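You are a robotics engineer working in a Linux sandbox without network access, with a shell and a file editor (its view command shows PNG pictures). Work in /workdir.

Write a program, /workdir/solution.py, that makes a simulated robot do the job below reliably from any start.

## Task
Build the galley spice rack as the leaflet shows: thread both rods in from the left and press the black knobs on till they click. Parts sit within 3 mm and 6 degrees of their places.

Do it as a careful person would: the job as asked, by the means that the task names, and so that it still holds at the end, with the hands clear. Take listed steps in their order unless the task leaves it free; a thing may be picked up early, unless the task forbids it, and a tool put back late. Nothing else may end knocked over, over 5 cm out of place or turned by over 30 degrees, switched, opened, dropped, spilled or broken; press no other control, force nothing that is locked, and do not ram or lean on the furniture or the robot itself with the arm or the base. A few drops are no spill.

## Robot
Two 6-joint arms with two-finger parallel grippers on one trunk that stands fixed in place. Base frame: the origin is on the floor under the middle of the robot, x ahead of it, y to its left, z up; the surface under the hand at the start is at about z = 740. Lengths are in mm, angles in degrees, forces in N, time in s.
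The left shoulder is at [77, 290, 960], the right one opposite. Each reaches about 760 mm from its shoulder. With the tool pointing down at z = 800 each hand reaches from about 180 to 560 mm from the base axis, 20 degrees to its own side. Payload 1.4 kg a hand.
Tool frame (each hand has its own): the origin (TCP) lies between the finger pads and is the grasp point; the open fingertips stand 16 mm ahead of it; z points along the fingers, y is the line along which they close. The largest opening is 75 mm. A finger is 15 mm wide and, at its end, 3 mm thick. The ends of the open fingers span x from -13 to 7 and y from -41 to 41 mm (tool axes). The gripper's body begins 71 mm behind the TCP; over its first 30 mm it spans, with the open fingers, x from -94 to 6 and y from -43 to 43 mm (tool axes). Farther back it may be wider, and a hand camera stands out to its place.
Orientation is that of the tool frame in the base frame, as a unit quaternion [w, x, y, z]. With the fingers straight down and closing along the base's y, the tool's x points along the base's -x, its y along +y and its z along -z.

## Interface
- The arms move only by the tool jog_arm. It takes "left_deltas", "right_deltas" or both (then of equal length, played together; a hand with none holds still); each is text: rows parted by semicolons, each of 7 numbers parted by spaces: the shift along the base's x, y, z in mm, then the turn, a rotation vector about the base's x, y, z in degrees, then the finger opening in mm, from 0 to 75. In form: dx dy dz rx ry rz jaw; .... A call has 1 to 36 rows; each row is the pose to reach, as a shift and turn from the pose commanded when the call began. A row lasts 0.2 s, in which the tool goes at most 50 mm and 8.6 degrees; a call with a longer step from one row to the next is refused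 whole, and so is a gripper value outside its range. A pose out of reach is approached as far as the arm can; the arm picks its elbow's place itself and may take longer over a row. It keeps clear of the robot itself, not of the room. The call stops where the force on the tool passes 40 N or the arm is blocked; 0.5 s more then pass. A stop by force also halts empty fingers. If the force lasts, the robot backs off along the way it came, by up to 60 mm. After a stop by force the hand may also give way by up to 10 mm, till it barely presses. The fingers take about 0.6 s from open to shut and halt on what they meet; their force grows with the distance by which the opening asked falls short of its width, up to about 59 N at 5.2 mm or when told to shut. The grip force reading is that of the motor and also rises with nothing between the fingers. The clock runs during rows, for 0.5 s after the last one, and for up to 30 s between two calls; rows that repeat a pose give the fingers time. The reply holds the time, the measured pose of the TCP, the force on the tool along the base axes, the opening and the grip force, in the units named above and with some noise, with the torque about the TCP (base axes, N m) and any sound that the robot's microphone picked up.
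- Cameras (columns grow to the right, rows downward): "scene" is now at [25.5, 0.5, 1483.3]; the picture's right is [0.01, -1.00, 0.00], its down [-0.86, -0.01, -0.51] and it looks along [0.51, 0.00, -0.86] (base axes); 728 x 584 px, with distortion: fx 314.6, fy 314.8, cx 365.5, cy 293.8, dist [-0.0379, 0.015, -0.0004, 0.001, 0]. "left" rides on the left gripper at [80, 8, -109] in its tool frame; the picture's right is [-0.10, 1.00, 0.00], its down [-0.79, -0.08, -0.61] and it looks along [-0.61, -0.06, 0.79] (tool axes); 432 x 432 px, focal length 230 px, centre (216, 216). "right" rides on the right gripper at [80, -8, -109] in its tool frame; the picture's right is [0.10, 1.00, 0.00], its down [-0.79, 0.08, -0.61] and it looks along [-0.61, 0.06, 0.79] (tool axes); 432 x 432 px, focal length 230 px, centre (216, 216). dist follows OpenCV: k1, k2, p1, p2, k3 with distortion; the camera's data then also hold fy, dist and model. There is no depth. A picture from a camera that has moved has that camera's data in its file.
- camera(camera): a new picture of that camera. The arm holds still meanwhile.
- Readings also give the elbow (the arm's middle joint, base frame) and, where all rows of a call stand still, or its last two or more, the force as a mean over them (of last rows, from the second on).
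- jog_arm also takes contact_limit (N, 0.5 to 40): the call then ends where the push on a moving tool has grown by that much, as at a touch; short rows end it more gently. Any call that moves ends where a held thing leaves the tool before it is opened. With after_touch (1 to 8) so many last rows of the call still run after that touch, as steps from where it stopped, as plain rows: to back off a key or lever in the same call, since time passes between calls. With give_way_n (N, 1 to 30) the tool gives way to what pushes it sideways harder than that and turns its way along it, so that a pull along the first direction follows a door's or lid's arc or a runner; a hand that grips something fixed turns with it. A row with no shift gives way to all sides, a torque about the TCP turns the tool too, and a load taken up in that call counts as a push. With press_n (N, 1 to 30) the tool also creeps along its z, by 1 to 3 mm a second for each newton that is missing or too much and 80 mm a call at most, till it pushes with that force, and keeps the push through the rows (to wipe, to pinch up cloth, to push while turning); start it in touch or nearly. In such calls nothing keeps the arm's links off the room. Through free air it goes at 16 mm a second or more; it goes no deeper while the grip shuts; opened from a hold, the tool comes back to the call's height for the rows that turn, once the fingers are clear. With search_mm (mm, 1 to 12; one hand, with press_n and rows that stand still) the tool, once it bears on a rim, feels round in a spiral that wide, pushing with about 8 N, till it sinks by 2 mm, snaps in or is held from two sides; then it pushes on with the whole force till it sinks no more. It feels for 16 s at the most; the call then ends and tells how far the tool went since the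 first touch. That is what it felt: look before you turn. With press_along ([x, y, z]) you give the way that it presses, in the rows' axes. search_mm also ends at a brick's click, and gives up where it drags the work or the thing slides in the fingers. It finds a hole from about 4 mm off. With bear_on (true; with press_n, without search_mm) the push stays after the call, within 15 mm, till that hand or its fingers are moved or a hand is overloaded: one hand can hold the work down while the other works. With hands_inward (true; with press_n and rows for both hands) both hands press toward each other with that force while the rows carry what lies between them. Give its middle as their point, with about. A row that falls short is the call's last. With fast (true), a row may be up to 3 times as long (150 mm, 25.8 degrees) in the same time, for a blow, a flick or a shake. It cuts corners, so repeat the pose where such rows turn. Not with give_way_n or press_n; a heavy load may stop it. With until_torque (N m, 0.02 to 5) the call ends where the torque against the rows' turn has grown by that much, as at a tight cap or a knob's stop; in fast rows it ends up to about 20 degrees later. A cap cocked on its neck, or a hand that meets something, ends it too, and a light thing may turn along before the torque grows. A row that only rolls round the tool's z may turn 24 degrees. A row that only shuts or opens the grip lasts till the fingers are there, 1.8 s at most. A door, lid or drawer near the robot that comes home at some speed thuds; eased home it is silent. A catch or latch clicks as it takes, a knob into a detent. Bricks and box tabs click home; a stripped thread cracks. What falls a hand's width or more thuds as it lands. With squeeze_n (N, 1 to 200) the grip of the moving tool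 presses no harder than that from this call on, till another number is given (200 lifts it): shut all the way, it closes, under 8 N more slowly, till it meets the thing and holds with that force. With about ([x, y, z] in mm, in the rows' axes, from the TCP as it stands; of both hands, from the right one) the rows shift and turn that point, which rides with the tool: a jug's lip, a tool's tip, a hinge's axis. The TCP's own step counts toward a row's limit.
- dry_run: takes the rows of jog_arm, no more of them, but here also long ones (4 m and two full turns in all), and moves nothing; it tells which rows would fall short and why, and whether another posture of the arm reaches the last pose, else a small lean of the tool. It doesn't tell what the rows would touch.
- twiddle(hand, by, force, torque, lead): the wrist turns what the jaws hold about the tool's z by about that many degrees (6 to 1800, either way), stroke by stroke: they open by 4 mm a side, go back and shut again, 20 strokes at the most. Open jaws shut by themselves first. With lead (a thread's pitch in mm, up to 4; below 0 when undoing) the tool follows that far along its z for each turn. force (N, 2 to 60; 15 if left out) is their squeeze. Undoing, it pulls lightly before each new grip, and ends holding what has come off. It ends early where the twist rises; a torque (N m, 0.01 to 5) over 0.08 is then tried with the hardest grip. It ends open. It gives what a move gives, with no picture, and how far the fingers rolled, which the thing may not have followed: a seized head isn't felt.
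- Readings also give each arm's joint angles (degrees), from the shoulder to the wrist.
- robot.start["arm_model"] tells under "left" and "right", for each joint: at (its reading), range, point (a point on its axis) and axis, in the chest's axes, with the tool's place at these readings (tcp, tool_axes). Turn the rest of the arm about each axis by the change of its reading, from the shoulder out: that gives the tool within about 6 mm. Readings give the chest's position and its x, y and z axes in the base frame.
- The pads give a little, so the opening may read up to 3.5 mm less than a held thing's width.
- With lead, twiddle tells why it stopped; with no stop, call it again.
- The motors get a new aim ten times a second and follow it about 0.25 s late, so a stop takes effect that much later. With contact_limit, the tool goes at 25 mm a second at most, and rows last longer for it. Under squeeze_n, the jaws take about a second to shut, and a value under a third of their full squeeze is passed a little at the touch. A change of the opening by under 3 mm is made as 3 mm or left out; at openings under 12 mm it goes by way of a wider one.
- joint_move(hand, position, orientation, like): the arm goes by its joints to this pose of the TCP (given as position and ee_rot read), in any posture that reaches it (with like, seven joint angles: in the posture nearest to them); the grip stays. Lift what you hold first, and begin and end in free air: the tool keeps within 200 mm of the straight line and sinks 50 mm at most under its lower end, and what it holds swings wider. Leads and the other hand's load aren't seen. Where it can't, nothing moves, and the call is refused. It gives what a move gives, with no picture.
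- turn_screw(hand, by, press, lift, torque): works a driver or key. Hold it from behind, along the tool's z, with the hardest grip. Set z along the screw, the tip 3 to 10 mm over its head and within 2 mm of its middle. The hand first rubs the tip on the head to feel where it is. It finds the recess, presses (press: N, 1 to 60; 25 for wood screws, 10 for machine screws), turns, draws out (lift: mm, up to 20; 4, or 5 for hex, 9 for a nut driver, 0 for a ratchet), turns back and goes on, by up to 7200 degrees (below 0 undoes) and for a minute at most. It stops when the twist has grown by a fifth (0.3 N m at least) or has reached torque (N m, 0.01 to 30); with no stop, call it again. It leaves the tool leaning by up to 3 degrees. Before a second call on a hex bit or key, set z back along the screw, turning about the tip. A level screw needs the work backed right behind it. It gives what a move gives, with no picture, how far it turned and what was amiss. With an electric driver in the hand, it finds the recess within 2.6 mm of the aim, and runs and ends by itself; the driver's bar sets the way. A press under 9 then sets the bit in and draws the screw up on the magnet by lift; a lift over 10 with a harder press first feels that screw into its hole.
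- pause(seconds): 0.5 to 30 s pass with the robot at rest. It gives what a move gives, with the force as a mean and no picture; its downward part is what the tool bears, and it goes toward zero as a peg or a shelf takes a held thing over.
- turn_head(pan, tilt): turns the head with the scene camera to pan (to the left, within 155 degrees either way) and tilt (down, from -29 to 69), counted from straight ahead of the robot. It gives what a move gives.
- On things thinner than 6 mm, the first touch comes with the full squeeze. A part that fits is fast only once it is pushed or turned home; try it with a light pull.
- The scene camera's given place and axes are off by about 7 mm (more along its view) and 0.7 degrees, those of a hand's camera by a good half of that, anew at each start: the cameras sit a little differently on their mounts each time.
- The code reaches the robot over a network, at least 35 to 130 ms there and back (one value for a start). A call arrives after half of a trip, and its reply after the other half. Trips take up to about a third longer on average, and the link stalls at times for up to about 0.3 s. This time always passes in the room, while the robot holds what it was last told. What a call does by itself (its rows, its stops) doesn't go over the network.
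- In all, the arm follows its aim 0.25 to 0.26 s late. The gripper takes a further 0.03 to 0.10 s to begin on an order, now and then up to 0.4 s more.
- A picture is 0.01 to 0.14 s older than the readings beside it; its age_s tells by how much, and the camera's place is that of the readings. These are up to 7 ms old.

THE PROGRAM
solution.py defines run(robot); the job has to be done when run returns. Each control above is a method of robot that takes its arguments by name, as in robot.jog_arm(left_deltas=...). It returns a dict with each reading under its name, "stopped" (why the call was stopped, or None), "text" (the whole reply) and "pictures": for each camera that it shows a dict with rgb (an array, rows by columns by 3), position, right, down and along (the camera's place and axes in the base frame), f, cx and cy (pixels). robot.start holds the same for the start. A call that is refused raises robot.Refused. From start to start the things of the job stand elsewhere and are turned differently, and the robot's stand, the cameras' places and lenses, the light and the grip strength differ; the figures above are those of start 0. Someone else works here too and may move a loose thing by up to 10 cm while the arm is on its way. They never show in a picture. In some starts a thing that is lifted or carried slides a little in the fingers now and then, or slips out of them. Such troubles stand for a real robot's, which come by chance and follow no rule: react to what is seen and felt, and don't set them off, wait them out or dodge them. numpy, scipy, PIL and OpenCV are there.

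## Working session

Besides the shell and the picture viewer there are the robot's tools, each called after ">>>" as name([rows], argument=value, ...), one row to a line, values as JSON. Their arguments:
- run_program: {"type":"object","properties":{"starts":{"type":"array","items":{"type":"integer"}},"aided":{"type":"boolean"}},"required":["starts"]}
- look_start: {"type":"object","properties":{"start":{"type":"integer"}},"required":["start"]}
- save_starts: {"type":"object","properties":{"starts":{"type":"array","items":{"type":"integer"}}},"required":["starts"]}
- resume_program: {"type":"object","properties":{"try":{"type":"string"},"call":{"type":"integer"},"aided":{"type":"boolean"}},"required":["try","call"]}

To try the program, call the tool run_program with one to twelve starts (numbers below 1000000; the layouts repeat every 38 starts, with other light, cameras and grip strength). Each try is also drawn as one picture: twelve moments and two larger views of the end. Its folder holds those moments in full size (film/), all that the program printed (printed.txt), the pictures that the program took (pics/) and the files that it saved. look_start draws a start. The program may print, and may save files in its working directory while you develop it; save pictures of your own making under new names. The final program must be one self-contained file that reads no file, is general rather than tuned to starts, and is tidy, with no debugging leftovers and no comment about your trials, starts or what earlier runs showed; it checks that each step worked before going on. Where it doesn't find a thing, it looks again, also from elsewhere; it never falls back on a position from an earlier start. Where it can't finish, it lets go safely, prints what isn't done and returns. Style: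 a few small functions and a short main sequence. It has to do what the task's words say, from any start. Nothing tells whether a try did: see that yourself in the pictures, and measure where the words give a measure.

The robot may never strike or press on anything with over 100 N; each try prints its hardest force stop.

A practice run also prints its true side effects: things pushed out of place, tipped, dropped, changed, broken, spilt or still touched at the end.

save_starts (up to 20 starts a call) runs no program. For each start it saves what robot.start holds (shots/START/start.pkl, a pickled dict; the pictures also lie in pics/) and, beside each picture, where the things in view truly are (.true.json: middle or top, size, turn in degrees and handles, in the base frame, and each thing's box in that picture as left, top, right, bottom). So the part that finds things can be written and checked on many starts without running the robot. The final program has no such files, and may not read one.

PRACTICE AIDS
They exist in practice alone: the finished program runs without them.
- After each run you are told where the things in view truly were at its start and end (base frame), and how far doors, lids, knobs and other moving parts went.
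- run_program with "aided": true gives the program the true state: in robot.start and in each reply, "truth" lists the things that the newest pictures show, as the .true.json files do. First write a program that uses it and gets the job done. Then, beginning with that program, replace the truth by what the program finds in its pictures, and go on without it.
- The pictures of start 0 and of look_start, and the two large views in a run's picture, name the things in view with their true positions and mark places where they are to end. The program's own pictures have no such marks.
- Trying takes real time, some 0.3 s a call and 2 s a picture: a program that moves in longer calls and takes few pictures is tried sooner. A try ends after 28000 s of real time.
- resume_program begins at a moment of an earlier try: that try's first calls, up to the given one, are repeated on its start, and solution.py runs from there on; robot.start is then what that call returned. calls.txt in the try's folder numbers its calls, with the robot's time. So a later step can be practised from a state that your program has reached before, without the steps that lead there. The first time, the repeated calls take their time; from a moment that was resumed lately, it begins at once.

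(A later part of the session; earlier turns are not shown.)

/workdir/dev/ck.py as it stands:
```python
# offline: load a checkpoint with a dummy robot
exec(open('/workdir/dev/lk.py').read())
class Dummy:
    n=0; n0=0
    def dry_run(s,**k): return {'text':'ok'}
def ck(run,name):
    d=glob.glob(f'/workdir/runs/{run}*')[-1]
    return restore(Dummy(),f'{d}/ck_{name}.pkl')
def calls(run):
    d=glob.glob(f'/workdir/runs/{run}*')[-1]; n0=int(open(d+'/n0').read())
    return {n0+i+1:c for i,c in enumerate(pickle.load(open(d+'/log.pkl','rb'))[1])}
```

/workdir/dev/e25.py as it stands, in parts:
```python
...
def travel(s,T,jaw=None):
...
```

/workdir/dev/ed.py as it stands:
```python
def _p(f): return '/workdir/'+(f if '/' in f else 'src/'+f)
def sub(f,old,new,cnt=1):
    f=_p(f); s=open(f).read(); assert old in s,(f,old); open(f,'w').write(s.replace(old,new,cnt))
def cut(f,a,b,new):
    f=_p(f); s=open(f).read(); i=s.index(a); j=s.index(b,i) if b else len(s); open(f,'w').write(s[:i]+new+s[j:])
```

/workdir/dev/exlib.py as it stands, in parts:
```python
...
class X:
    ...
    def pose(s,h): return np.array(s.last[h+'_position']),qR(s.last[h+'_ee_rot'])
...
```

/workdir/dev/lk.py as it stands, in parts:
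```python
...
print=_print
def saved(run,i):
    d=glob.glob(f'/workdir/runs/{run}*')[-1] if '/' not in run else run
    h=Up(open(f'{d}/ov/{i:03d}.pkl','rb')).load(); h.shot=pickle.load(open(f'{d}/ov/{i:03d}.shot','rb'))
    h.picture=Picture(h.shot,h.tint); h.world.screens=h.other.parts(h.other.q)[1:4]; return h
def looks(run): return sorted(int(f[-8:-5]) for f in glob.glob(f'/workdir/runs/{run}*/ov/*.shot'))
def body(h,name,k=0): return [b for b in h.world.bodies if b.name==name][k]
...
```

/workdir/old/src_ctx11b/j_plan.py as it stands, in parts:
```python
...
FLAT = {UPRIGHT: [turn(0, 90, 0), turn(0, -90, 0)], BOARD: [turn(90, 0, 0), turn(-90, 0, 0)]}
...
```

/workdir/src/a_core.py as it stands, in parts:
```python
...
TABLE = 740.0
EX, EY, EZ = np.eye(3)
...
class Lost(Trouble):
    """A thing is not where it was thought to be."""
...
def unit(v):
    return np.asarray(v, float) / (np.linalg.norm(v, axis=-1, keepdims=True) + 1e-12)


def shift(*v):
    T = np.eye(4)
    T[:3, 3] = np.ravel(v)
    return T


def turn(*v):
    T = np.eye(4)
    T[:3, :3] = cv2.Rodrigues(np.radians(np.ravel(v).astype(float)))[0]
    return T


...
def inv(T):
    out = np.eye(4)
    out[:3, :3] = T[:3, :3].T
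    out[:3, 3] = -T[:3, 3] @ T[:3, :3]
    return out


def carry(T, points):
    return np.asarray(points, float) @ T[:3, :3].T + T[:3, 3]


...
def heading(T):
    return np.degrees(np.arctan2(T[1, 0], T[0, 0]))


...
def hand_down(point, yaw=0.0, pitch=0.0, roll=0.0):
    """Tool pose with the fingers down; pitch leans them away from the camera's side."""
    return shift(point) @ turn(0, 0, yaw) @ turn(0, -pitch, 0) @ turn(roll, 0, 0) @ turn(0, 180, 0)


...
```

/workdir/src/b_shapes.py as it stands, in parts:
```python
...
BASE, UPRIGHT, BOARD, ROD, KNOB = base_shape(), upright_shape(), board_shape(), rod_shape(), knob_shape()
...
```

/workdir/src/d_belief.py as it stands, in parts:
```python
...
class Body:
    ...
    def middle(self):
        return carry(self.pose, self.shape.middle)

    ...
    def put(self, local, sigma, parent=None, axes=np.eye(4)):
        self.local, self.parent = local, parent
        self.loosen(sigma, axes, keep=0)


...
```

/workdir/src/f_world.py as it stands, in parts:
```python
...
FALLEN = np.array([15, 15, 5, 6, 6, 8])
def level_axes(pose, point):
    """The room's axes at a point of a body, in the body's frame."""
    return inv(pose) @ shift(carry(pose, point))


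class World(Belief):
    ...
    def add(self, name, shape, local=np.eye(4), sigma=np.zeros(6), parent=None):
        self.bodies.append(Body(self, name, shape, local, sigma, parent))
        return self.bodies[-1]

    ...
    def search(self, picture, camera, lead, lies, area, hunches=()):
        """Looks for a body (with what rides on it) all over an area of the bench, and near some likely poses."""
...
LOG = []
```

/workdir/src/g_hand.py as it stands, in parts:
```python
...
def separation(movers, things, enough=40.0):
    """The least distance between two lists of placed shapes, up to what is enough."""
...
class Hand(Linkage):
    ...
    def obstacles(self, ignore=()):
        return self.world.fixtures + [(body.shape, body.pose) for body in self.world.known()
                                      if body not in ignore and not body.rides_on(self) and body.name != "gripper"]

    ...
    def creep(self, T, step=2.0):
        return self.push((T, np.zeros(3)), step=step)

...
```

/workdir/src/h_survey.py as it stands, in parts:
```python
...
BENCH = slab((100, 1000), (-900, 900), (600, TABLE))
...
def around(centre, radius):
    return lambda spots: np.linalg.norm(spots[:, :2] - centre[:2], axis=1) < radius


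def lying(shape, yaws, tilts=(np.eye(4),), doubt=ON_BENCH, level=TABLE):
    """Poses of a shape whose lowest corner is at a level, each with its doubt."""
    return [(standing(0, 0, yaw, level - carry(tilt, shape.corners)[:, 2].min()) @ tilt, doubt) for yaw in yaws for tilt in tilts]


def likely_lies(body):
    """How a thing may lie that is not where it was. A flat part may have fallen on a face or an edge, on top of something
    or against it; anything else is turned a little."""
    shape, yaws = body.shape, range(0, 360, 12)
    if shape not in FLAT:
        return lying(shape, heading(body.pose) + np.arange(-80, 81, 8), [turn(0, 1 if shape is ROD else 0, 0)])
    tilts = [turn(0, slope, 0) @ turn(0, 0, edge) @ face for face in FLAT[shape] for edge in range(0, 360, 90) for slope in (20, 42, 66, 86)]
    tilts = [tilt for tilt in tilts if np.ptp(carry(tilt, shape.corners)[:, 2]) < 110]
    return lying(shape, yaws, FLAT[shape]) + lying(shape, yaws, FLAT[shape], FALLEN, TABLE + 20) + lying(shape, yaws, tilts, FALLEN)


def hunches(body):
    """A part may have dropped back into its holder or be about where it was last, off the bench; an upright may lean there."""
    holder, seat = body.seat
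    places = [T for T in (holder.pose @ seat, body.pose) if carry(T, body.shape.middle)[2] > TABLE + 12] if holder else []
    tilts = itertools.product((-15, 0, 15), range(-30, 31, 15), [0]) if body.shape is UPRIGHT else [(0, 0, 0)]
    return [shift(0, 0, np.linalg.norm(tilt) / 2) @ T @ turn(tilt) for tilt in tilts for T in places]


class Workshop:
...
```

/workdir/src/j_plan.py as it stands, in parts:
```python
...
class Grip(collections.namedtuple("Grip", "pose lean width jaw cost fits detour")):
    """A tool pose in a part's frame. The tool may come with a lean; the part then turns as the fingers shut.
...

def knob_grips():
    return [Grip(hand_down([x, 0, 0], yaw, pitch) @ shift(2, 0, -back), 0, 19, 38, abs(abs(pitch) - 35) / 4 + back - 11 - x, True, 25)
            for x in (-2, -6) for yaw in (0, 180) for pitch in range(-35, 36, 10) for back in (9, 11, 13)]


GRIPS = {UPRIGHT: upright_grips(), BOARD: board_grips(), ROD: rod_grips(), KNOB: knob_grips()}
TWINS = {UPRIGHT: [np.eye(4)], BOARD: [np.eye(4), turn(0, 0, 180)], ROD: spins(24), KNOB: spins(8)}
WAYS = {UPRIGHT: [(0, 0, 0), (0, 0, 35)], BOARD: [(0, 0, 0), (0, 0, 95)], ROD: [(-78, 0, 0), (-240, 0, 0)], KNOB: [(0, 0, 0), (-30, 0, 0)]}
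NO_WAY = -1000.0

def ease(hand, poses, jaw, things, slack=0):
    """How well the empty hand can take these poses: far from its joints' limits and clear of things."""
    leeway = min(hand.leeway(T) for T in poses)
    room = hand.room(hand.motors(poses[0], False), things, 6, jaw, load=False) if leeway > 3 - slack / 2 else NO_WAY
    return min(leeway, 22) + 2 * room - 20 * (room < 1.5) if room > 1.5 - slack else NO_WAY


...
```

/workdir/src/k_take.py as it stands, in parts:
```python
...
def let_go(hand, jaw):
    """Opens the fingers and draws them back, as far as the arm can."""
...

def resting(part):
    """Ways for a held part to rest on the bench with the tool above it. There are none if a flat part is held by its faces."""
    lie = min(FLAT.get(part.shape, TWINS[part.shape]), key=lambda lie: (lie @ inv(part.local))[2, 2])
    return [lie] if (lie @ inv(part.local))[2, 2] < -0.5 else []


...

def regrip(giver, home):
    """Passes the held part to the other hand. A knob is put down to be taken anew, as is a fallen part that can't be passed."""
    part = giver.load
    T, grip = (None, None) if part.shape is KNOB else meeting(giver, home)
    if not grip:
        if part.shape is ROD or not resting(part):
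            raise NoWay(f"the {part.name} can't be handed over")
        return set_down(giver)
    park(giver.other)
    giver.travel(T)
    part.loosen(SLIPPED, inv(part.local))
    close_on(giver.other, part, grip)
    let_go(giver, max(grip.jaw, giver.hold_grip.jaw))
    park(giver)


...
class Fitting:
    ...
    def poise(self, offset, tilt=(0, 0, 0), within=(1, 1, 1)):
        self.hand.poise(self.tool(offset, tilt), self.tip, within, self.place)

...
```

View /workdir/pics/m.png

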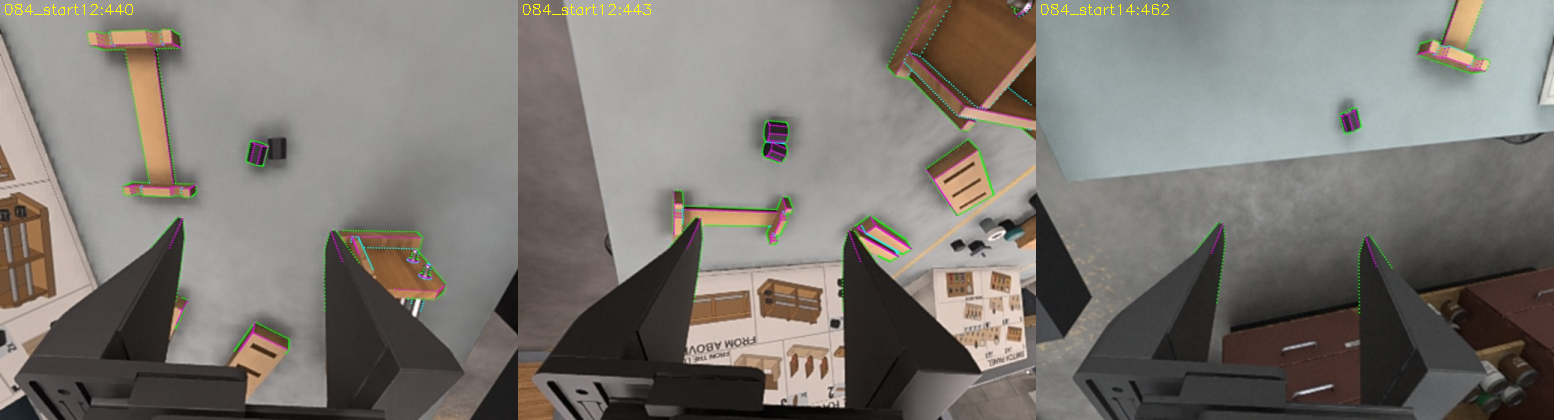

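```bash
cd /workdir && cat src/g_hand.py
```

```text
# ---------------------------------------------------------------- keeping clear

def distances(points, shape):
    """For each point how far it is from a shape at least; below 0 inside."""
    return np.min([(points @ planes[:, :3].T + planes[:, 3]).max(1) for planes, _ in shape.blocks], 0)


def separation(movers, things, enough=40.0):
    """The least distance between two lists of placed shapes, up to what is enough."""
    least = enough
    for (a, A), (b, B) in itertools.product(movers, things):
        relative = inv(B) @ A
        corners = carry(relative, a.corners)
        if np.maximum(corners.min(0) - b.high, b.low - corners.max(0)).max() < least:
            least = min(least, max(min(distances(carry(relative, a.probes), b).min(),
                                       distances(carry(inv(relative), b.probes), a).min()), -99))
    return least


def line(A, B, step):
    """Poses from A (left out) to B, at most this many mm and half as many degrees apart."""
    way = gap(A, B)
    n = int(max(np.linalg.norm(way[:3]), 2 * np.linalg.norm(way[3:])) / step) + 1
    return [moved(A, way * k / n) for k in range(1, n + 1)]


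def sweep(a, b, step):
    n = int(np.abs(b - a).max() / step) + 1
    return [a + (b - a) * k / n for k in range(1, n + 1)]


def shortened(path, clear):
    """Cuts off a path's detours."""
    for _ in range(40):
        i, j = sorted(RANDOM.choice(len(path), 2, replace=False))
        cut = sweep(path[i], path[j], 3)
        if len(cut) < j - i and all(map(clear, cut)):
            path = path[:i + 1] + cut + path[j + 1:]
    return path


def grown_path(start, goal, clear):
    """Grows trees of clear joint angles from both ends until they meet."""
    def grow(tree, target):
        path = min(tree, key=lambda path: np.linalg.norm((path[-1] - target) * [1, 1, 1, 0.7, 0.6, 0.3]))
        for q in itertools.takewhile(clear, sweep(path[-1], target, 3)):
            tree.append(path := path + [q])
        return path
    trees = [[start]], [[goal]]
    for k in range(160):
        target = np.clip((start, goal)[k % 2] + RANDOM.normal([0, -15, -5, 10, 0, 0], 30), LOWEST + 2, HIGHEST - 2)
        first = grow(trees[k % 2], target)
        second = grow(trees[1 - k % 2], first[-1])
        if np.allclose(first[-1], second[-1]):
            return shortened((first + second[::-1])[::1 - 2 * (k % 2)], clear)[1:]


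# ---------------------------------------------------------------- moving an arm

STIFFNESS = np.array([80, 80, 80, 10, 10, 10]) * np.pi / 180
FRICTION = np.array([0.25, 0.2, 1.0, 1.0, 0.9, 0.75])
LOAD_FRICTION = np.array([0, 0.13, 0, 0, 0, 0])
SAG = np.array([0, -0.25, -0.25, 0, 0, 0])
GUARD = 20
RUN_UP = np.array([0, -2.5, 3, -2, 0, 0])
DRIFT = np.array([5, 5, 7, 1.5, 1.5, 1.5])
CLOSE = np.array([0.05, 0.05, 0.08, 0.1, 0.1, 0.15])


def drive(paths, speed=1.0):
    """Commands lists of motor angles, one list for each hand. False if the robot stopped on the way."""
    hands, rows = list(paths), []
    last = [hand.aim for hand in hands]
    for angles in zip(*paths.values()):
        ways = [gap(T, chain(hand.side, np.clip(q, 1.5 - HIGHEST, HIGHEST - 1.5))[-1]) for hand, q, T in zip(hands, angles, last)]
        n = int(max(max(np.linalg.norm(w[:3]) / 48, np.linalg.norm(w[3:]) / 8.3) for w in ways) / speed) + 1
        rows += [[moved(T, w * k / n) for T, w in zip(last, ways)] for k in range(1, n + 1)]
        last = rows[-1]
    while rows:
        n = -(-len(rows) // -(-len(rows) // 36))
        while any(np.linalg.norm(gap(hand.aim, T)[3:]) > 170 for row in rows[:n] for hand, T in zip(hands, row)):
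            n -= 1
        texts = collections.ChainMap(*[hand.deltas([row[k] for row in rows[:n]]) for k, hand in enumerate(hands)])
        reply = hands[0].robot.jog_arm(**texts)
        short = re.search(r"(\w+) hand out of reach.*?row (\d+).*?short by ([\d.]+) mm and ([\d.]+)", reply["text"])
        for hand in (hands[0], hands[0].other):
            hand.take(reply)
        for hand, T in zip(hands, rows[int(short[2]) - 1 if short else n - 1]):
            hand.aim = T
            if reply["stopped"]:
                hand.rebase()
            elif short and short[1] == hand.name:
                hand.fall_short(float(short[3]), float(short[4]))
        for hand in (hands[0], hands[0].other):
            hand.mind_load()
        if short or reply["stopped"]:
            return False
        rows = rows[n:]
    return True


class Hand(Linkage):
    """An arm with its gripper and camera. All poses that it is given are true ones."""

    def __init__(self, robot, world, name):
        super().__init__(world, SIDES[name])
        self.robot, self.world, self.name = robot, world, name
        self.other, self.load, self.force = None, None, np.zeros(3)
        self.gripper = world.add("gripper", None, np.eye(4), [0.3, 0.15, 0.3, 0.1, 0.1, 0.1], self)
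        self.take(robot.start)
        self.aim, self.wish, self.jaw, self.drift = self.reading, self.q, self.width, np.zeros(6)
        self.friction, self.sense, self.doubt = FRICTION, np.zeros(6), np.tile(np.eye(2) * 0.2 ** 2, (6, 1, 1))
        shot = robot.start["pictures"][name]
        mount = inv(self.reading) @ frame(shot["right"], shot["down"], shot["along"], shot["position"])
        self.camera = Body(world, "camera", CAMERA, nudge(step_of(mount)), [3, 3, 6, 0.45, 0.45, 0.45], self)
        self.tint = table_tint(shot["rgb"])
        self.picture = Picture(shot, self.tint)

    def take(self, reply):
        w, *v = reply[self.name + "_ee_rot"]
        self.reading = shift(reply[self.name + "_position"])
        self.reading[:3, :3] = Rotation.from_quat([*v, w]).as_matrix()
        self.width, self.reply = reply[self.name + "_gripper_width"], reply
        self.gripper.shape = gripper_shape(round(self.width))
        self.turn_to(joints_for(self.side, self.reading))

    def rebase(self):
        """Notes that the robot now commands about the pose that it has reached."""
        self.aim, self.force = self.reading, np.zeros(3)
        self.fall_short(0, 0)

    def fall_short(self, length, angle):
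        """Notes that the robot commands a pose so much short of the one that it was given."""
        back = gap(self.aim, self.reading)
        self.aim = moved(self.aim, np.r_[unit(back[:3]) * length, unit(back[3:]) * angle])
        self.wish, self.drift = self.q, np.zeros(6)
        self.doubt[:, 0, 0] += 1

    def mind_load(self):
        """Notices when the held part has slipped out of the fingers."""
        if self.load and self.width < 2.5:
            part, self.load = self.load, None
            part.attach(None)
            part.found = False
            raise Lost(part)

    def angles(self, T):
        q = self.motors(T)
        if q is None:
            raise NoWay(f"a pose is beyond the {self.name} arm's reach")
        return q

    def frames_at(self, q):
        return self.footing @ chain(self.side, q + self.zeros + self.give * self.torques)

    @property
    def goal(self):
        """The true pose that was last aimed at."""
        return self.frames_at(self.wish)[-1] @ self.slop

    def links(self, frames, jaw=None):
        return [(gripper_shape(round(self.width if jaw is None else jaw)), frames[6]),
                (CAMERA, frames[6] @ self.camera.local), (WRIST, frames[3]), (FOREARM, frames[2])]

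    def parts(self, q, jaw=None, load=True):
        frames = self.frames_at(q)
        held = self.world.family(self.load) if load and self.load else []
        return self.links(frames, jaw) + [(body.shape, frames[6] @ inv(self.pose) @ body.pose) for body in held]

    def apart(self, q, enough, other_q=None):
        """How far the two arms are from each other: truly, and by their motors, which the robot's own guard goes by."""
        other, other_q = self.other, self.other.q if other_q is None else other_q
        by_motors = separation(self.links(chain(self.side, q)), other.links(chain(other.side, other_q)), enough)
        return separation(self.parts(q, load=False), other.parts(other_q, load=False), by_motors)

    def obstacles(self, ignore=()):
        return self.world.fixtures + [(body.shape, body.pose) for body in self.world.known()
                                      if body not in ignore and not body.rides_on(self) and body.name != "gripper"]

    @contextlib.contextmanager
    def imagined(self, T):
        """For a while the belief has the tool at this pose."""
        real, self.q = self.q, self.angles(T)
        self.correct(0)
        yield
        self.q = real
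        self.correct(0)

    def room(self, q, things, enough, jaw=None, load=True):
        """How far the arm is from things, and by its motors from the robot's body."""
        by_motors = separation(self.links(chain(self.side, q), jaw), ROBOT, enough + GUARD) - GUARD
        return separation(self.parts(q, jaw, load), things, by_motors)

    def clearance(self, T, things, jaw=None, margin=3):
        """How far the arm would be from the things at this pose; far below 0 if it is out of reach."""
        return self.room(self.motors(T, False), things, 40, jaw) if self.leeway(T) > margin else -99

    def routes(self, goal):
        """Ways through joint space that keep clear of everything."""
        things, start = self.obstacles() + self.other.parts(self.other.q, load=False), self.wish

        def room(q):
            return np.array([self.room(q, things, 23, None if self.load else self.jaw), self.apart(q, 46)])
        ends = [(q, room(q)) for q in (start, goal)]

        def clear(q):
            return (room(q) > np.min([(22, 45)] + [near - 2 + 0.6 * np.abs(q - end).max() for end, near in ends], 0)).all()
        neutral = np.array([0, -10, 0, 70, 0, 0])
        lifts = [lambda q: q, lambda q: q + [0, -4, -6, 10, 0, 0], lambda q: q + [0, -10, -10, 20, 0, 0],
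                 lambda q: q + (neutral - q) * [0, 0.5, 0.5, 0.5, 0, 0], lambda q: q + (neutral - q) * [0, 1, 1, 1, 1, 0]]
        vias = [[lifts[i](start), lifts[j](goal)] for i, j in sorted(itertools.product(range(5), repeat=2), key=sum)]
        for via in vias:
            stops = [start, *np.clip(via, LOWEST + 2, HIGHEST - 2), goal]
            path = [q for a, b in zip(stops, stops[1:]) if (a != b).any() for q in sweep(a, b, 3)]
            if all(clear(path[k]) for k in RANDOM.permutation(len(path))):
                yield path or [goal]
        yield from filter(None, (grown_path(start, goal, clear) for _ in range(2)))

    def permitted(self, path):
        """Whether the robot's own guard lets the arm follow these motor angles."""
        led = [q + self.lead(np.sign(q - before)) for before, q in zip([self.q, *path], path)]
        poses = [chain(self.side, q)[-1] for q in led[::-(len(led) // 24 + 1)][::-1]]
        return "fall short" not in self.robot.dry_run(**self.deltas(poses))["text"]

    def deltas(self, poses):
        rows = np.array([gap(self.aim, T) for T in poses])
        for last, row in zip(rows, rows[1:]):
            if np.linalg.norm(row[3:] - last[3:]) > 180:
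                row[3:] -= 360 * unit(row[3:])
        return {self.name + "_deltas": ";".join(" ".join(f"{v:.3f}" for v in (*row, self.jaw)) for row in rows)}

    def lead(self, sense):
        """How far the commands must be ahead of the joints to move them this way (-1, 0 or 1 each) against friction."""
        return SAG + sense * (self.friction + LOAD_FRICTION * np.abs(self.torques))

    def commands(self, path, rest=3):
        """What to command so that the joints follow a path. Joints that need not move are left to their friction."""
        path = np.array([self.q, *path])
        senses = np.sign(np.diff(path, axis=0)) * (np.abs(path - self.q).max(0) > CLOSE)
        self.wish, self.sense = path[-1], senses[-1]
        return [q + self.lead(sense) for q, sense in zip([*path, *[path[-1]] * rest], [senses[0], *senses, *[senses[-1]] * rest])]

    def learn(self, start, noise):
        """Where the joints came to rest tells of their friction and of the pose that the robot really commands,
        unless something was in their way."""
        went = np.where(self.sense != 0, self.sense, np.sign(self.q - start) * (np.abs(self.q - start) > 0.2))
        surprise = self.wish - self.q + self.lead(self.sense) - self.lead(went)
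        H = np.c_[-np.abs(went), went]
        self.doubt = self.doubt + np.diag([0.16, 0.025]) ** 2
        PH = np.einsum("jab,jb->ja", self.doubt, H)
        variance = (PH * H).sum(1) + noise ** 2
        far = np.linalg.norm(gap(self.reading, chain(self.side, self.q + surprise)[-1]) / np.repeat([8, 2.5], 3)) > 1
        if far and (np.abs(surprise) > 1 + 4 * np.sqrt(variance)).any():
            return
        gain = PH / variance[:, None]
        offset, friction = gain.T * surprise
        self.friction = np.clip(self.friction + friction, FRICTION - 0.45, FRICTION + 0.35)
        step = gap(self.reading, chain(self.side, self.q + offset)[-1])
        if self.doubt[:, 0, 0].min() < 0.4:
            step = np.clip(self.drift + step, -DRIFT, DRIFT) - self.drift
            self.drift = self.drift + step
        self.aim, self.doubt = moved(self.aim, step), self.doubt - gain[:, :, None] * PH[:, None]

    def run(self, path, speed=1.0, noise=0.12):
        """Follows motor angles through free air."""
        start, self.force = self.q, np.zeros(3)
        if not drive({self: self.commands(path)}, speed):
            raise Trouble(f"the {self.name} arm was stopped on its way")
        self.learn(start, noise)

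    def travel(self, T, jaw=None):
        """Goes to a pose through free air. The fingers open no wider before it is there."""
        self.jaw = min(self.jaw, 75 if jaw is None else jaw)
        path = next(filter(self.permitted, itertools.islice(self.routes(self.angles(T)), 6)), None)
        if path is None:
            raise NoWay(f"the {self.name} arm finds no clear way")
        self.run(path[::-2][::-1], 0.6 if self.load else 0.9, 0.3)
        self.drift = np.zeros(6)
        if np.linalg.norm(gap(self.pose, T)[:3]) > 8:
            self.doubt[:, 0, 0] += 1
        if jaw is not None and jaw > self.jaw:
            self.grip(jaw)

    def glide(self, T, step=8.0):
        """Goes along a straight line through free air. A stretched arm lands better if it always comes from above."""
        goal = self.angles(T)
        if goal[2] < 0 and np.abs(goal - self.q)[1:3].min() < 2:
            return self.run(sweep(self.q, goal + RUN_UP, 1.5) + sweep(goal + RUN_UP, goal, 1))
        self.run([self.angles(P) for P in line(self.pose, T, step)])

    def poise(self, T, point=(0, 0, 0), within=(0.6, 0.6, 0.8), axes=np.eye(4)):
        """Makes small moves until a point that rides on the tool is where it should be, along the axes of a frame.
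        Gives up if something is in the way."""
        misses = []
        for attempt in range(9):
            miss = (carry(T, point) - carry(self.pose, point)) @ axes[:3, :3]
            if np.linalg.norm(miss / within) < 1 + attempt / 10 and np.linalg.norm(gap(self.pose, T)[3:]) < 0.7:
                break
            misses.append(np.linalg.norm(gap(self.pose, T)[:3]))
            if attempt > 1 and min(misses[-2:]) > 5:
                break
            self.glide(T)
        LOG.append(('poise', attempt if np.linalg.norm(miss)<5 else 9, miss))

    def pushing(self, stages, point, step):
        """Commands for straight moves to (pose, force) stages; the force acts at a point that rides on the tool."""
        path, forces, last, force = [], [], self.pose @ shift(point), self.force
        for T, goal in stages:
            poses = line(last, T @ shift(point), step)
            poses += poses[-1:] * int(np.linalg.norm(goal - force) / 4 + 2 - len(poses))
            path += [self.angles(P @ shift(-np.array(point))) for P in poses]
            forces += list(np.linspace(force, goal, len(poses) + 1)[1:])
            last, force = poses[-1], goal
        give = self.joint_levers(last[:3, 3]) * 0.18 / np.pi / STIFFNESS[:, None]
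        forces, self.force = [self.force] + forces + [force] * 3, force
        return [q + give @ f for q, f in zip(self.commands(path), forces)]

    def push(self, *stages, point=np.zeros(3), step=1.5):
        """Goes slowly through stages in which it may touch something. Tells how far the point stays from its goal."""
        drive({self: self.pushing(stages, point, step)})
        miss = carry(stages[-1][0], point) - carry(self.pose, point)
        LOG.append(('say', 'push', miss))
        return miss

    def creep(self, T, step=2.0):
        return self.push((T, np.zeros(3)), step=step)

    def relax(self):
        """Takes away whatever push the arm still has."""
        self.wish, self.force = self.q, np.zeros(3)
        drive({self: [self.q + SAG] * 3})

    def back_off(self):
        """Makes a short move to where there is more room, if the arm has got too near to something."""
        things = self.obstacles()

        def room(T):
            return min(self.clearance(T, things, margin=0), self.apart(self.angles(T), 60) - 30) if self.leeway(T) > 0 else -99
        now = room(self.pose)
        ways = [way for way in unit(RANDOM.normal(0, 1, (40, 3))) if room(shift(10 * way) @ self.pose) > now]
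        if now < 8 and ways:
            self.creep(max((shift(35 * way) @ self.pose for way in ways), key=room), 20)

    def grip(self, jaw):
        """Opens or shuts the fingers and tells the opening."""
        if self.jaw < self.width - 2 < jaw:
            self.relax()
            self.doubt[:, 0, 0] += 0.3 ** 2
        self.jaw = jaw
        drive({self: [joints_for(self.side, self.aim)] * 3})
        return self.width

    def hold(self, part, grip):
        """Notes that the fingers have shut on a part, which now lies flat and midway between them."""
        G = grip.pose @ nudge(step_of(inv(part.pose @ grip.taken) @ self.pose) * [1, 0, 1, 0, 1, 0])
        part.put(inv(G), [1.2, 0.25, 1.2, 0.4, 1.5, 0.4], self, G)
        self.load, self.hold_grip = part, grip

    def look(self):
        """Takes a picture. Tells for each body in view whether it is where it was thought to be."""
        self.picture = Picture(self.robot.camera(camera=self.name)["pictures"][self.name], self.tint)
        bodies = [body for body in self.world.known() if body.name != "gripper"]
        self.world.screens = self.other.parts(self.other.q)[1:4]
        if self.width > 70 and not self.load:
            self.world.check(self.picture, self.camera, [self.gripper], FLOOR * 2)
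        return self.world.observe(self.picture, self.camera, bodies)

    def vantages(self, target, ranges, aside):
        """Clear poses from which the camera has a point in the free part of its picture, off its middle by up to aside."""
        things, mount = self.obstacles(), self.camera.local
        for k in range(9000):
            bold = min(k / 2000, 1)
            T = hand_down([0, 0, 0], *RANDOM.uniform([-140, -35, -50], [140, 60, 50]) * (1 + 0.3 * bold))
            sight = (T @ mount)[:3, :3] @ unit([0, -0.45, 1] + RANDOM.uniform(-1, 1, 3) * [aside, aside / 2, 0])
            T[:3, 3] = target - sight * (RANDOM.uniform(*ranges) + 110 * bold) - T[:3, :3] @ mount[:3, 3]
            if sight[2] < -0.3 and self.leeway(T) > 6 and self.apart(self.angles(T), 66) > 65 - 12 * bold:
                if self.clearance(T, things, None if self.load else 75) > 25:
                    yield T
```

```bash
cd /workdir && cat > /tmp/p.py <<'EOF'
exec(open('dev/ed.py').read())
cut('src/j_plan.py','def knob_grips():','GRIPS = {','''def knob_grips():
    """By its flats. Next to the other knob, by its ends; standing on an end, from above."""
    by_flats = [Grip(hand_down([x, 0, 0], yaw, pitch) @ shift(2, 0, -back), 0, 19, 38, abs(abs(pitch) - 35) / 4 + back - 11 - x, True, 25)
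                for x in (-2, -6) for yaw in (0, 180) for pitch in range(-35, 36, 10) for back in (9, 11, 13)]
    ways = [*itertools.product((90, -90), (-20, 0, 20), [20]), *itertools.product((0, 180), (-55, 55), [19])]
    return by_flats + [Grip(hand_down([0, 0, 0], yaw, pitch) @ shift(0, 0, -12), 0, width, 34, 0, False, 60) for yaw, pitch, width in ways]


''')
cut('src/k_take.py','def resting(part):','def regrip(','''def laying(part):
    """How a held part is turned to lie on the bench, and by what angle it is tipped so that the tool stays well above it."""
    lie = min(FLAT.get(part.shape, TWINS[part.shape]), key=lambda lie: (lie @ inv(part.local))[2, 2])
    fingers = (lie @ inv(part.local))[:3, 2]
    slant = np.degrees(np.arccos(np.clip(-fingers[2], -1, 1)))
    tipped = slant - 40 if slant > 48 else 0
    return turn(tipped * unit(np.cross(EZ, fingers))) @ lie, tipped


def set_down(hand, taken=()):
    """Lays the held part on a free spot of the bench, if possible where the right hand has it handy."""
    part, things = hand.load, hand.obstacles()
    G, (lie, tipped) = inv(part.local), laying(part)
    others = [thing for thing in [*things, *taken] if thing is not BENCH]

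    def merit(P):
        room = separation([(part.shape, P)], others, 90)
        handy = room / 2 - abs(P[1, 3] + 200) / 4 - abs(heading(P) - 80) / 10
        return NO_WAY * 2 if room < 15 else handy + ease(hand, [P @ G, shift(0, 0, 40) @ P @ G], hand.hold_grip.jaw, things, 8)
    P = max((shift(x, y, 0) @ T for x in range(330, 451, 40) for y in range(-340, 261, 40)
             for T, _ in lying(part.shape, (-90, 0, 60, 80, 100, 180), [lie])), key=merit)
    hand.travel(shift(0, 0, 40) @ P @ G)
    hand.poise(shift(0, 0, 6) @ P @ G, within=(3, 3, 1.5))
    hand.creep(shift(0, 0, -1) @ P @ G)
    part.put(P, [3, 3, 0.1, 0.05, 0.05, 3], axes=level_axes(P, part.shape.middle))
    part.found = not tipped
    let_go(hand, hand.hold_grip.jaw)
    if tipped:
        raise Lost(part)


''')
sub('src/k_take.py','if part.shape is ROD or not resting(part):','if part.shape is ROD or laying(part)[1] > 30:')
cut('src/h_survey.py','def likely_lies(body):','def hunches(','''def likely_lies(body):
    """How a thing may lie that is not where it was. One that was not carried is turned a little. A fallen part may lie
    on a face, an edge or an end, on top of something or against it."""
    shape, yaws = body.shape, range(0, 360, 12)
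    turned = lying(shape, heading(body.pose) + np.arange(-80, 81, 8))
    if shape is KNOB:
        return turned + lying(shape, (0, 15, 30), [turn(0, 90, 0)])
    if shape is ROD:
        faces, tilts = [turn(0, 1, 0)], [turn(0, slope, 0) for slope in (-8, 8)]
    elif shape in FLAT:
        faces = FLAT[shape]
        tilts = [turn(0, slope, 0) @ turn(0, 0, edge) @ face for face in faces for edge in range(0, 360, 90) for slope in (20, 42, 66, 86)]
    else:
        return turned
    tilts = [tilt for tilt in tilts if np.ptp(carry(tilt, shape.corners)[:, 2]) < 110]
    return lying(shape, yaws, faces) + lying(shape, yaws, faces, FALLEN, TABLE + 20) + lying(shape, yaws, tilts, FALLEN)


''')
EOF
python3 /tmp/p.py; grep -n "resting" src/*.py | cut -c1-100; cat dev/q4.py dev/lk.py | cut -c1-220; python3 - <<'EOF'
exec(open('/workdir/dev/ck.py').read())
class B: pass
for shape in (UPRIGHT,BOARD,ROD,KNOB):
    out=set()
    for g in GRIPS[shape]:
        b=B(); b.shape=shape; b.local=inv(g.pose); lie,t=laying(b)
        out.add((round(t),round(float((lie@g.pose)[2,2]),1)))
    print(sorted(out))
EOF
```

```text
src/f_world.py:134:        resting, fallen = ([guess[1:] for guess in guesses if guess[2] is doubt] 
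src/f_world.py:136:        for pose, doubt in resting[:8] + fallen[:20] + [(pose, FALLEN) for pose i
exec(open('/workdir/dev/lk.py').read())
def go(run,i,name,k,P,seat):
    h=saved(run,i); b=body(h,name,k); b.found=False; b.parent=None; b.local=P; b.seat=(body(h,seat[0]),seat[1])
    t=time.process_time(); del LOG[:]
    ok=h.world.search(h.picture,h.camera,b,likely_lies(b),around(b.middle,170),hunches(b))
    print(run,i,ok,show(inv(b.seat[0].pose)@b.pose).round(),LOG[-1][2][:4],round(time.process_time()-t))
h=saved('069_start53',188); P=body(h,'upright',0).pose
for i in (188,192,199,202,253,261,264): go('069_start53',i,'upright',0,P,('upright holder',shift(-52,7,23)))
h=saved('069_start34',274); P=body(h,'back board').pose
for i in (274,277,288): go('069_start34',i,'back board',0,P,('board holder',shift(0,0,6)))
# offline access to saved looks: h,pic=saved(run,idx)
import sys,pickle,glob,time
exec(''.join(open(f).read() for f in sorted(glob.glob('/workdir/src/[a-y]_*.py')))+open('/workdir/dev/dv.py').read())
print=_print
def saved(run,i):
    d=glob.glob(f'/workdir/runs/{run}*')[-1] if '/' not in run else run
    h=Up(open(f'{d}/ov/{i:03d}.pkl','rb')).load(); h.shot=pickle.load(open(f'{d}/ov/{i:03d}.shot','rb'))
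    h.picture=Picture(h.shot,h.tint); h.world.screens=h.other.parts(h.other.q)[1:4]; return h
def looks(run): return sorted(int(f[-8:-5]) for f in glob.glob(f'/workdir/runs/{run}*/ov/*.shot'))
def body(h,name,k=0): return [b for b in h.world.bodies if b.name==name][k]
def zoom(h,b,T=None,s=4,half=110):
    T=b.pose if T is None else T; v=View(h.picture,h.camera.pose,T,*h.world.scene([b])); c=np.clip(np.median(v.uv,0).astype(int),half,432-half)-half
    im=cv2.resize(h.shot['rgb'][c[1]:c[1]+2*half,c[0]:c[0]+2*half],None,fx=s,fy=s,interpolation=cv2.INTER_CUBIC)
    uv=v.uv+v.normal*(v.outline*OUTLINE_BIAS[v.stuff])[:,None]
    miss,worth=h.picture.find_edges(v.stuff,uv,v.normal,v.outline,v.bare,1); f=worth*np.exp(-.5*(miss/.7)**2)
    for p,g,w in zip((v.uv-c+.5)*s-.5,f,worth): cv2.circle(im,(int(p[0]*8),int(p[1]*8)),9,(0,255,0) if g>.6 else (0,128,255) if w<.5 else (255,0,0),-1,cv2.LINE_AA,3)
    return im
def sheet(ims): cv2.imwrite('/workdir/pics/m.png',np.hstack(ims)[...,::-1])
[(0, -1.0), (0, -0.9), (50, -0.8)]
[(0, -1.0), (0, -0.9), (50, -0.8)]
[(0, -1.0), (0, -0.9), (0, -0.7)]
[(0, -1.0), (0, -0.9), (0, -0.8), (15, -0.8)]
```

```bash
cd /workdir && cat > dev/q10.py <<'EOF'
exec(open('/workdir/dev/lk.py').read())
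from multiprocessing import Pool
def go(a):
    run,i,name,k,P=a
    h=saved(run,i); b=body(h,name,k); b.found=False; b.parent=None; b.local=P
    t=time.process_time(); del LOG[:]
    ok=h.world.search(h.picture,h.camera,b,likely_lies(b),around(b.middle,170),hunches(b))
    return f"{run} {i} {name} {int(ok)} {b.middle.round()} {b.pose[:3,0].round(2)} {[tuple(map(float,x)) for x in LOG[-1][2][:3]]} {round(time.process_time()-t)}"
jobs=[]
for run,at,name,n in (('084_start14',446,'knob',5),('084_start11',279,'rod',4),('084_start13',302,'rod',3),('084_start14',259,'rod',2),('084_start15',317,'rod',2),('084_start15',343,'rod',2),('084_start13',269,'rod',3)):
    L=[i for i in looks(run) if i>at][:n]; h=saved(run,L[0])
    k=[j for j in range(2) if not body(h,name,j).located][0]
    jobs+=[(run,i,name,k,body(h,name,k).pose) for i in L]
for r in Pool(6).map(go,jobs): print(r)
EOF
nproc; OMP_NUM_THREADS=1 python3 dev/q10.py
```

```text
2
084_start14 452 knob 1 [ 292. -147.  750.] [ 0.  0. -1.] [(0.55, 0.89, 16.0), (0.55, 0.86, 18.0), (0.51, 0.81, 17.0)] 1
084_start14 455 knob 1 [ 292. -145.  750.] [-0. -0. -1.] [(0.6, 0.84, 25.0), (0.58, 0.82, 25.0), (0.57, 0.82, 22.0)] 1
084_start14 458 knob 1 [ 292. -150.  750.] [ 0.  0. -1.] [(0.56, 0.84, 20.0), (0.55, 0.83, 19.0), (0.53, 0.79, 20.0)] 1
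084_start14 462 knob 0 [ 465. -290.  749.] [0.15 0.99 0.  ] [] 1
084_start14 466 knob 1 [ 292. -148.  750.] [ 0.  0. -1.] [(0.6, 0.85, 24.0), (0.59, 0.87, 21.0), (0.5, 0.73, 21.0)] 1
084_start11 285 rod 0 [590. 160. 765.] [-0.31  0.94  0.14] [(0.33, 0.38, 75.0), (0.31, 0.35, 81.0), (0.31, 0.36, 65.0)] 10
084_start11 289 rod 1 [716.  73. 747.] [ 0.05  1.   -0.02] [(0.39, 0.46, 55.0), (0.39, 0.44, 75.0), (0.39, 0.45, 65.0)] 10
084_start11 292 rod 1 [712.  49. 747.] [ 0.05  1.   -0.02] [(0.45, 0.52, 62.0), (0.44, 0.51, 59.0), (0.43, 0.5, 65.0)] 7
084_start11 296 rod 1 [696.  90. 764.] [-0.11  0.98  0.14] [(0.52, 0.6, 70.0), (0.5, 0.56, 79.0), (0.3, 0.34, 73.0)] 8
084_start13 307 rod 1 [662. -60. 764.] [-0.05 -0.99  0.11] [(0.65, 0.73, 78.0), (0.5, 0.57, 77.0), (0.49, 0.55, 85.0)] 8
084_start13 310 rod 1 [ 623. -129.  763.] [-0.11  0.99 -0.  ] [(0.56, 0.61, 95.0), (0.54, 0.61, 81.0), (0.51, 0.58, 70.0)] 7
084_start13 316 rod 0 [795. -85. 759.] [-0.5   0.86 -0.14] [] 3
084_start14 265 rod 1 [385. 322. 760.] [ 0.04 -1.    0.04] [(0.64, 0.72, 78.0), (0.61, 0.7, 74.0), (0.58, 0.66, 76.0)] 11
084_start14 268 rod 1 [381. 323. 747.] [-0.03  1.   -0.02] [(0.53, 0.58, 109.0), (0.53, 0.58, 102.0), (0.49, 0.53, 111.0)] 9
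084_start15 322 rod 1 [464.  94. 747.] [ 0.09 -1.   -0.02] [(0.69, 0.75, 103.0), (0.66, 0.72, 99.0), (0.64, 0.7, 109.0)] 9
084_start15 325 rod 1 [461.  99. 763.] [-0.15  0.97  0.21] [(0.57, 0.63, 96.0), (0.57, 0.62, 102.0), (0.47, 0.52, 103.0)] 8
084_start15 348 rod 1 [652. -85. 764.] [-0.07  0.98  0.17] [(0.65, 0.74, 69.0), (0.64, 0.71, 84.0), (0.59, 0.66, 95.0)] 9
084_start15 352 rod 1 [606.  -2. 753.] [-0.04 -0.99 -0.12] [(0.57, 0.63, 104.0), (0.56, 0.63, 78.0), (0.54, 0.6, 86.0)] 7
084_start13 274 rod 0 [460. 280. 765.] [-0.31 -0.94  0.14] [(0.28, 0.31, 98.0), (0.26, 0.29, 99.0), (0.01, 0.01, 110.0)] 9
084_start13 277 rod 1 [445. 207. 747.] [ 0.3   0.96 -0.02] [(0.44, 0.5, 71.0), (0.05, 0.06, 104.0), (0.01, 0.01, 90.0)] 10
084_start13 281 rod 1 [461. 339. 764.] [-0.16 -0.97  0.18] [(0.56, 0.66, 54.0), (0.49, 0.57, 60.0), (0.48, 0.58, 53.0)] 11
```

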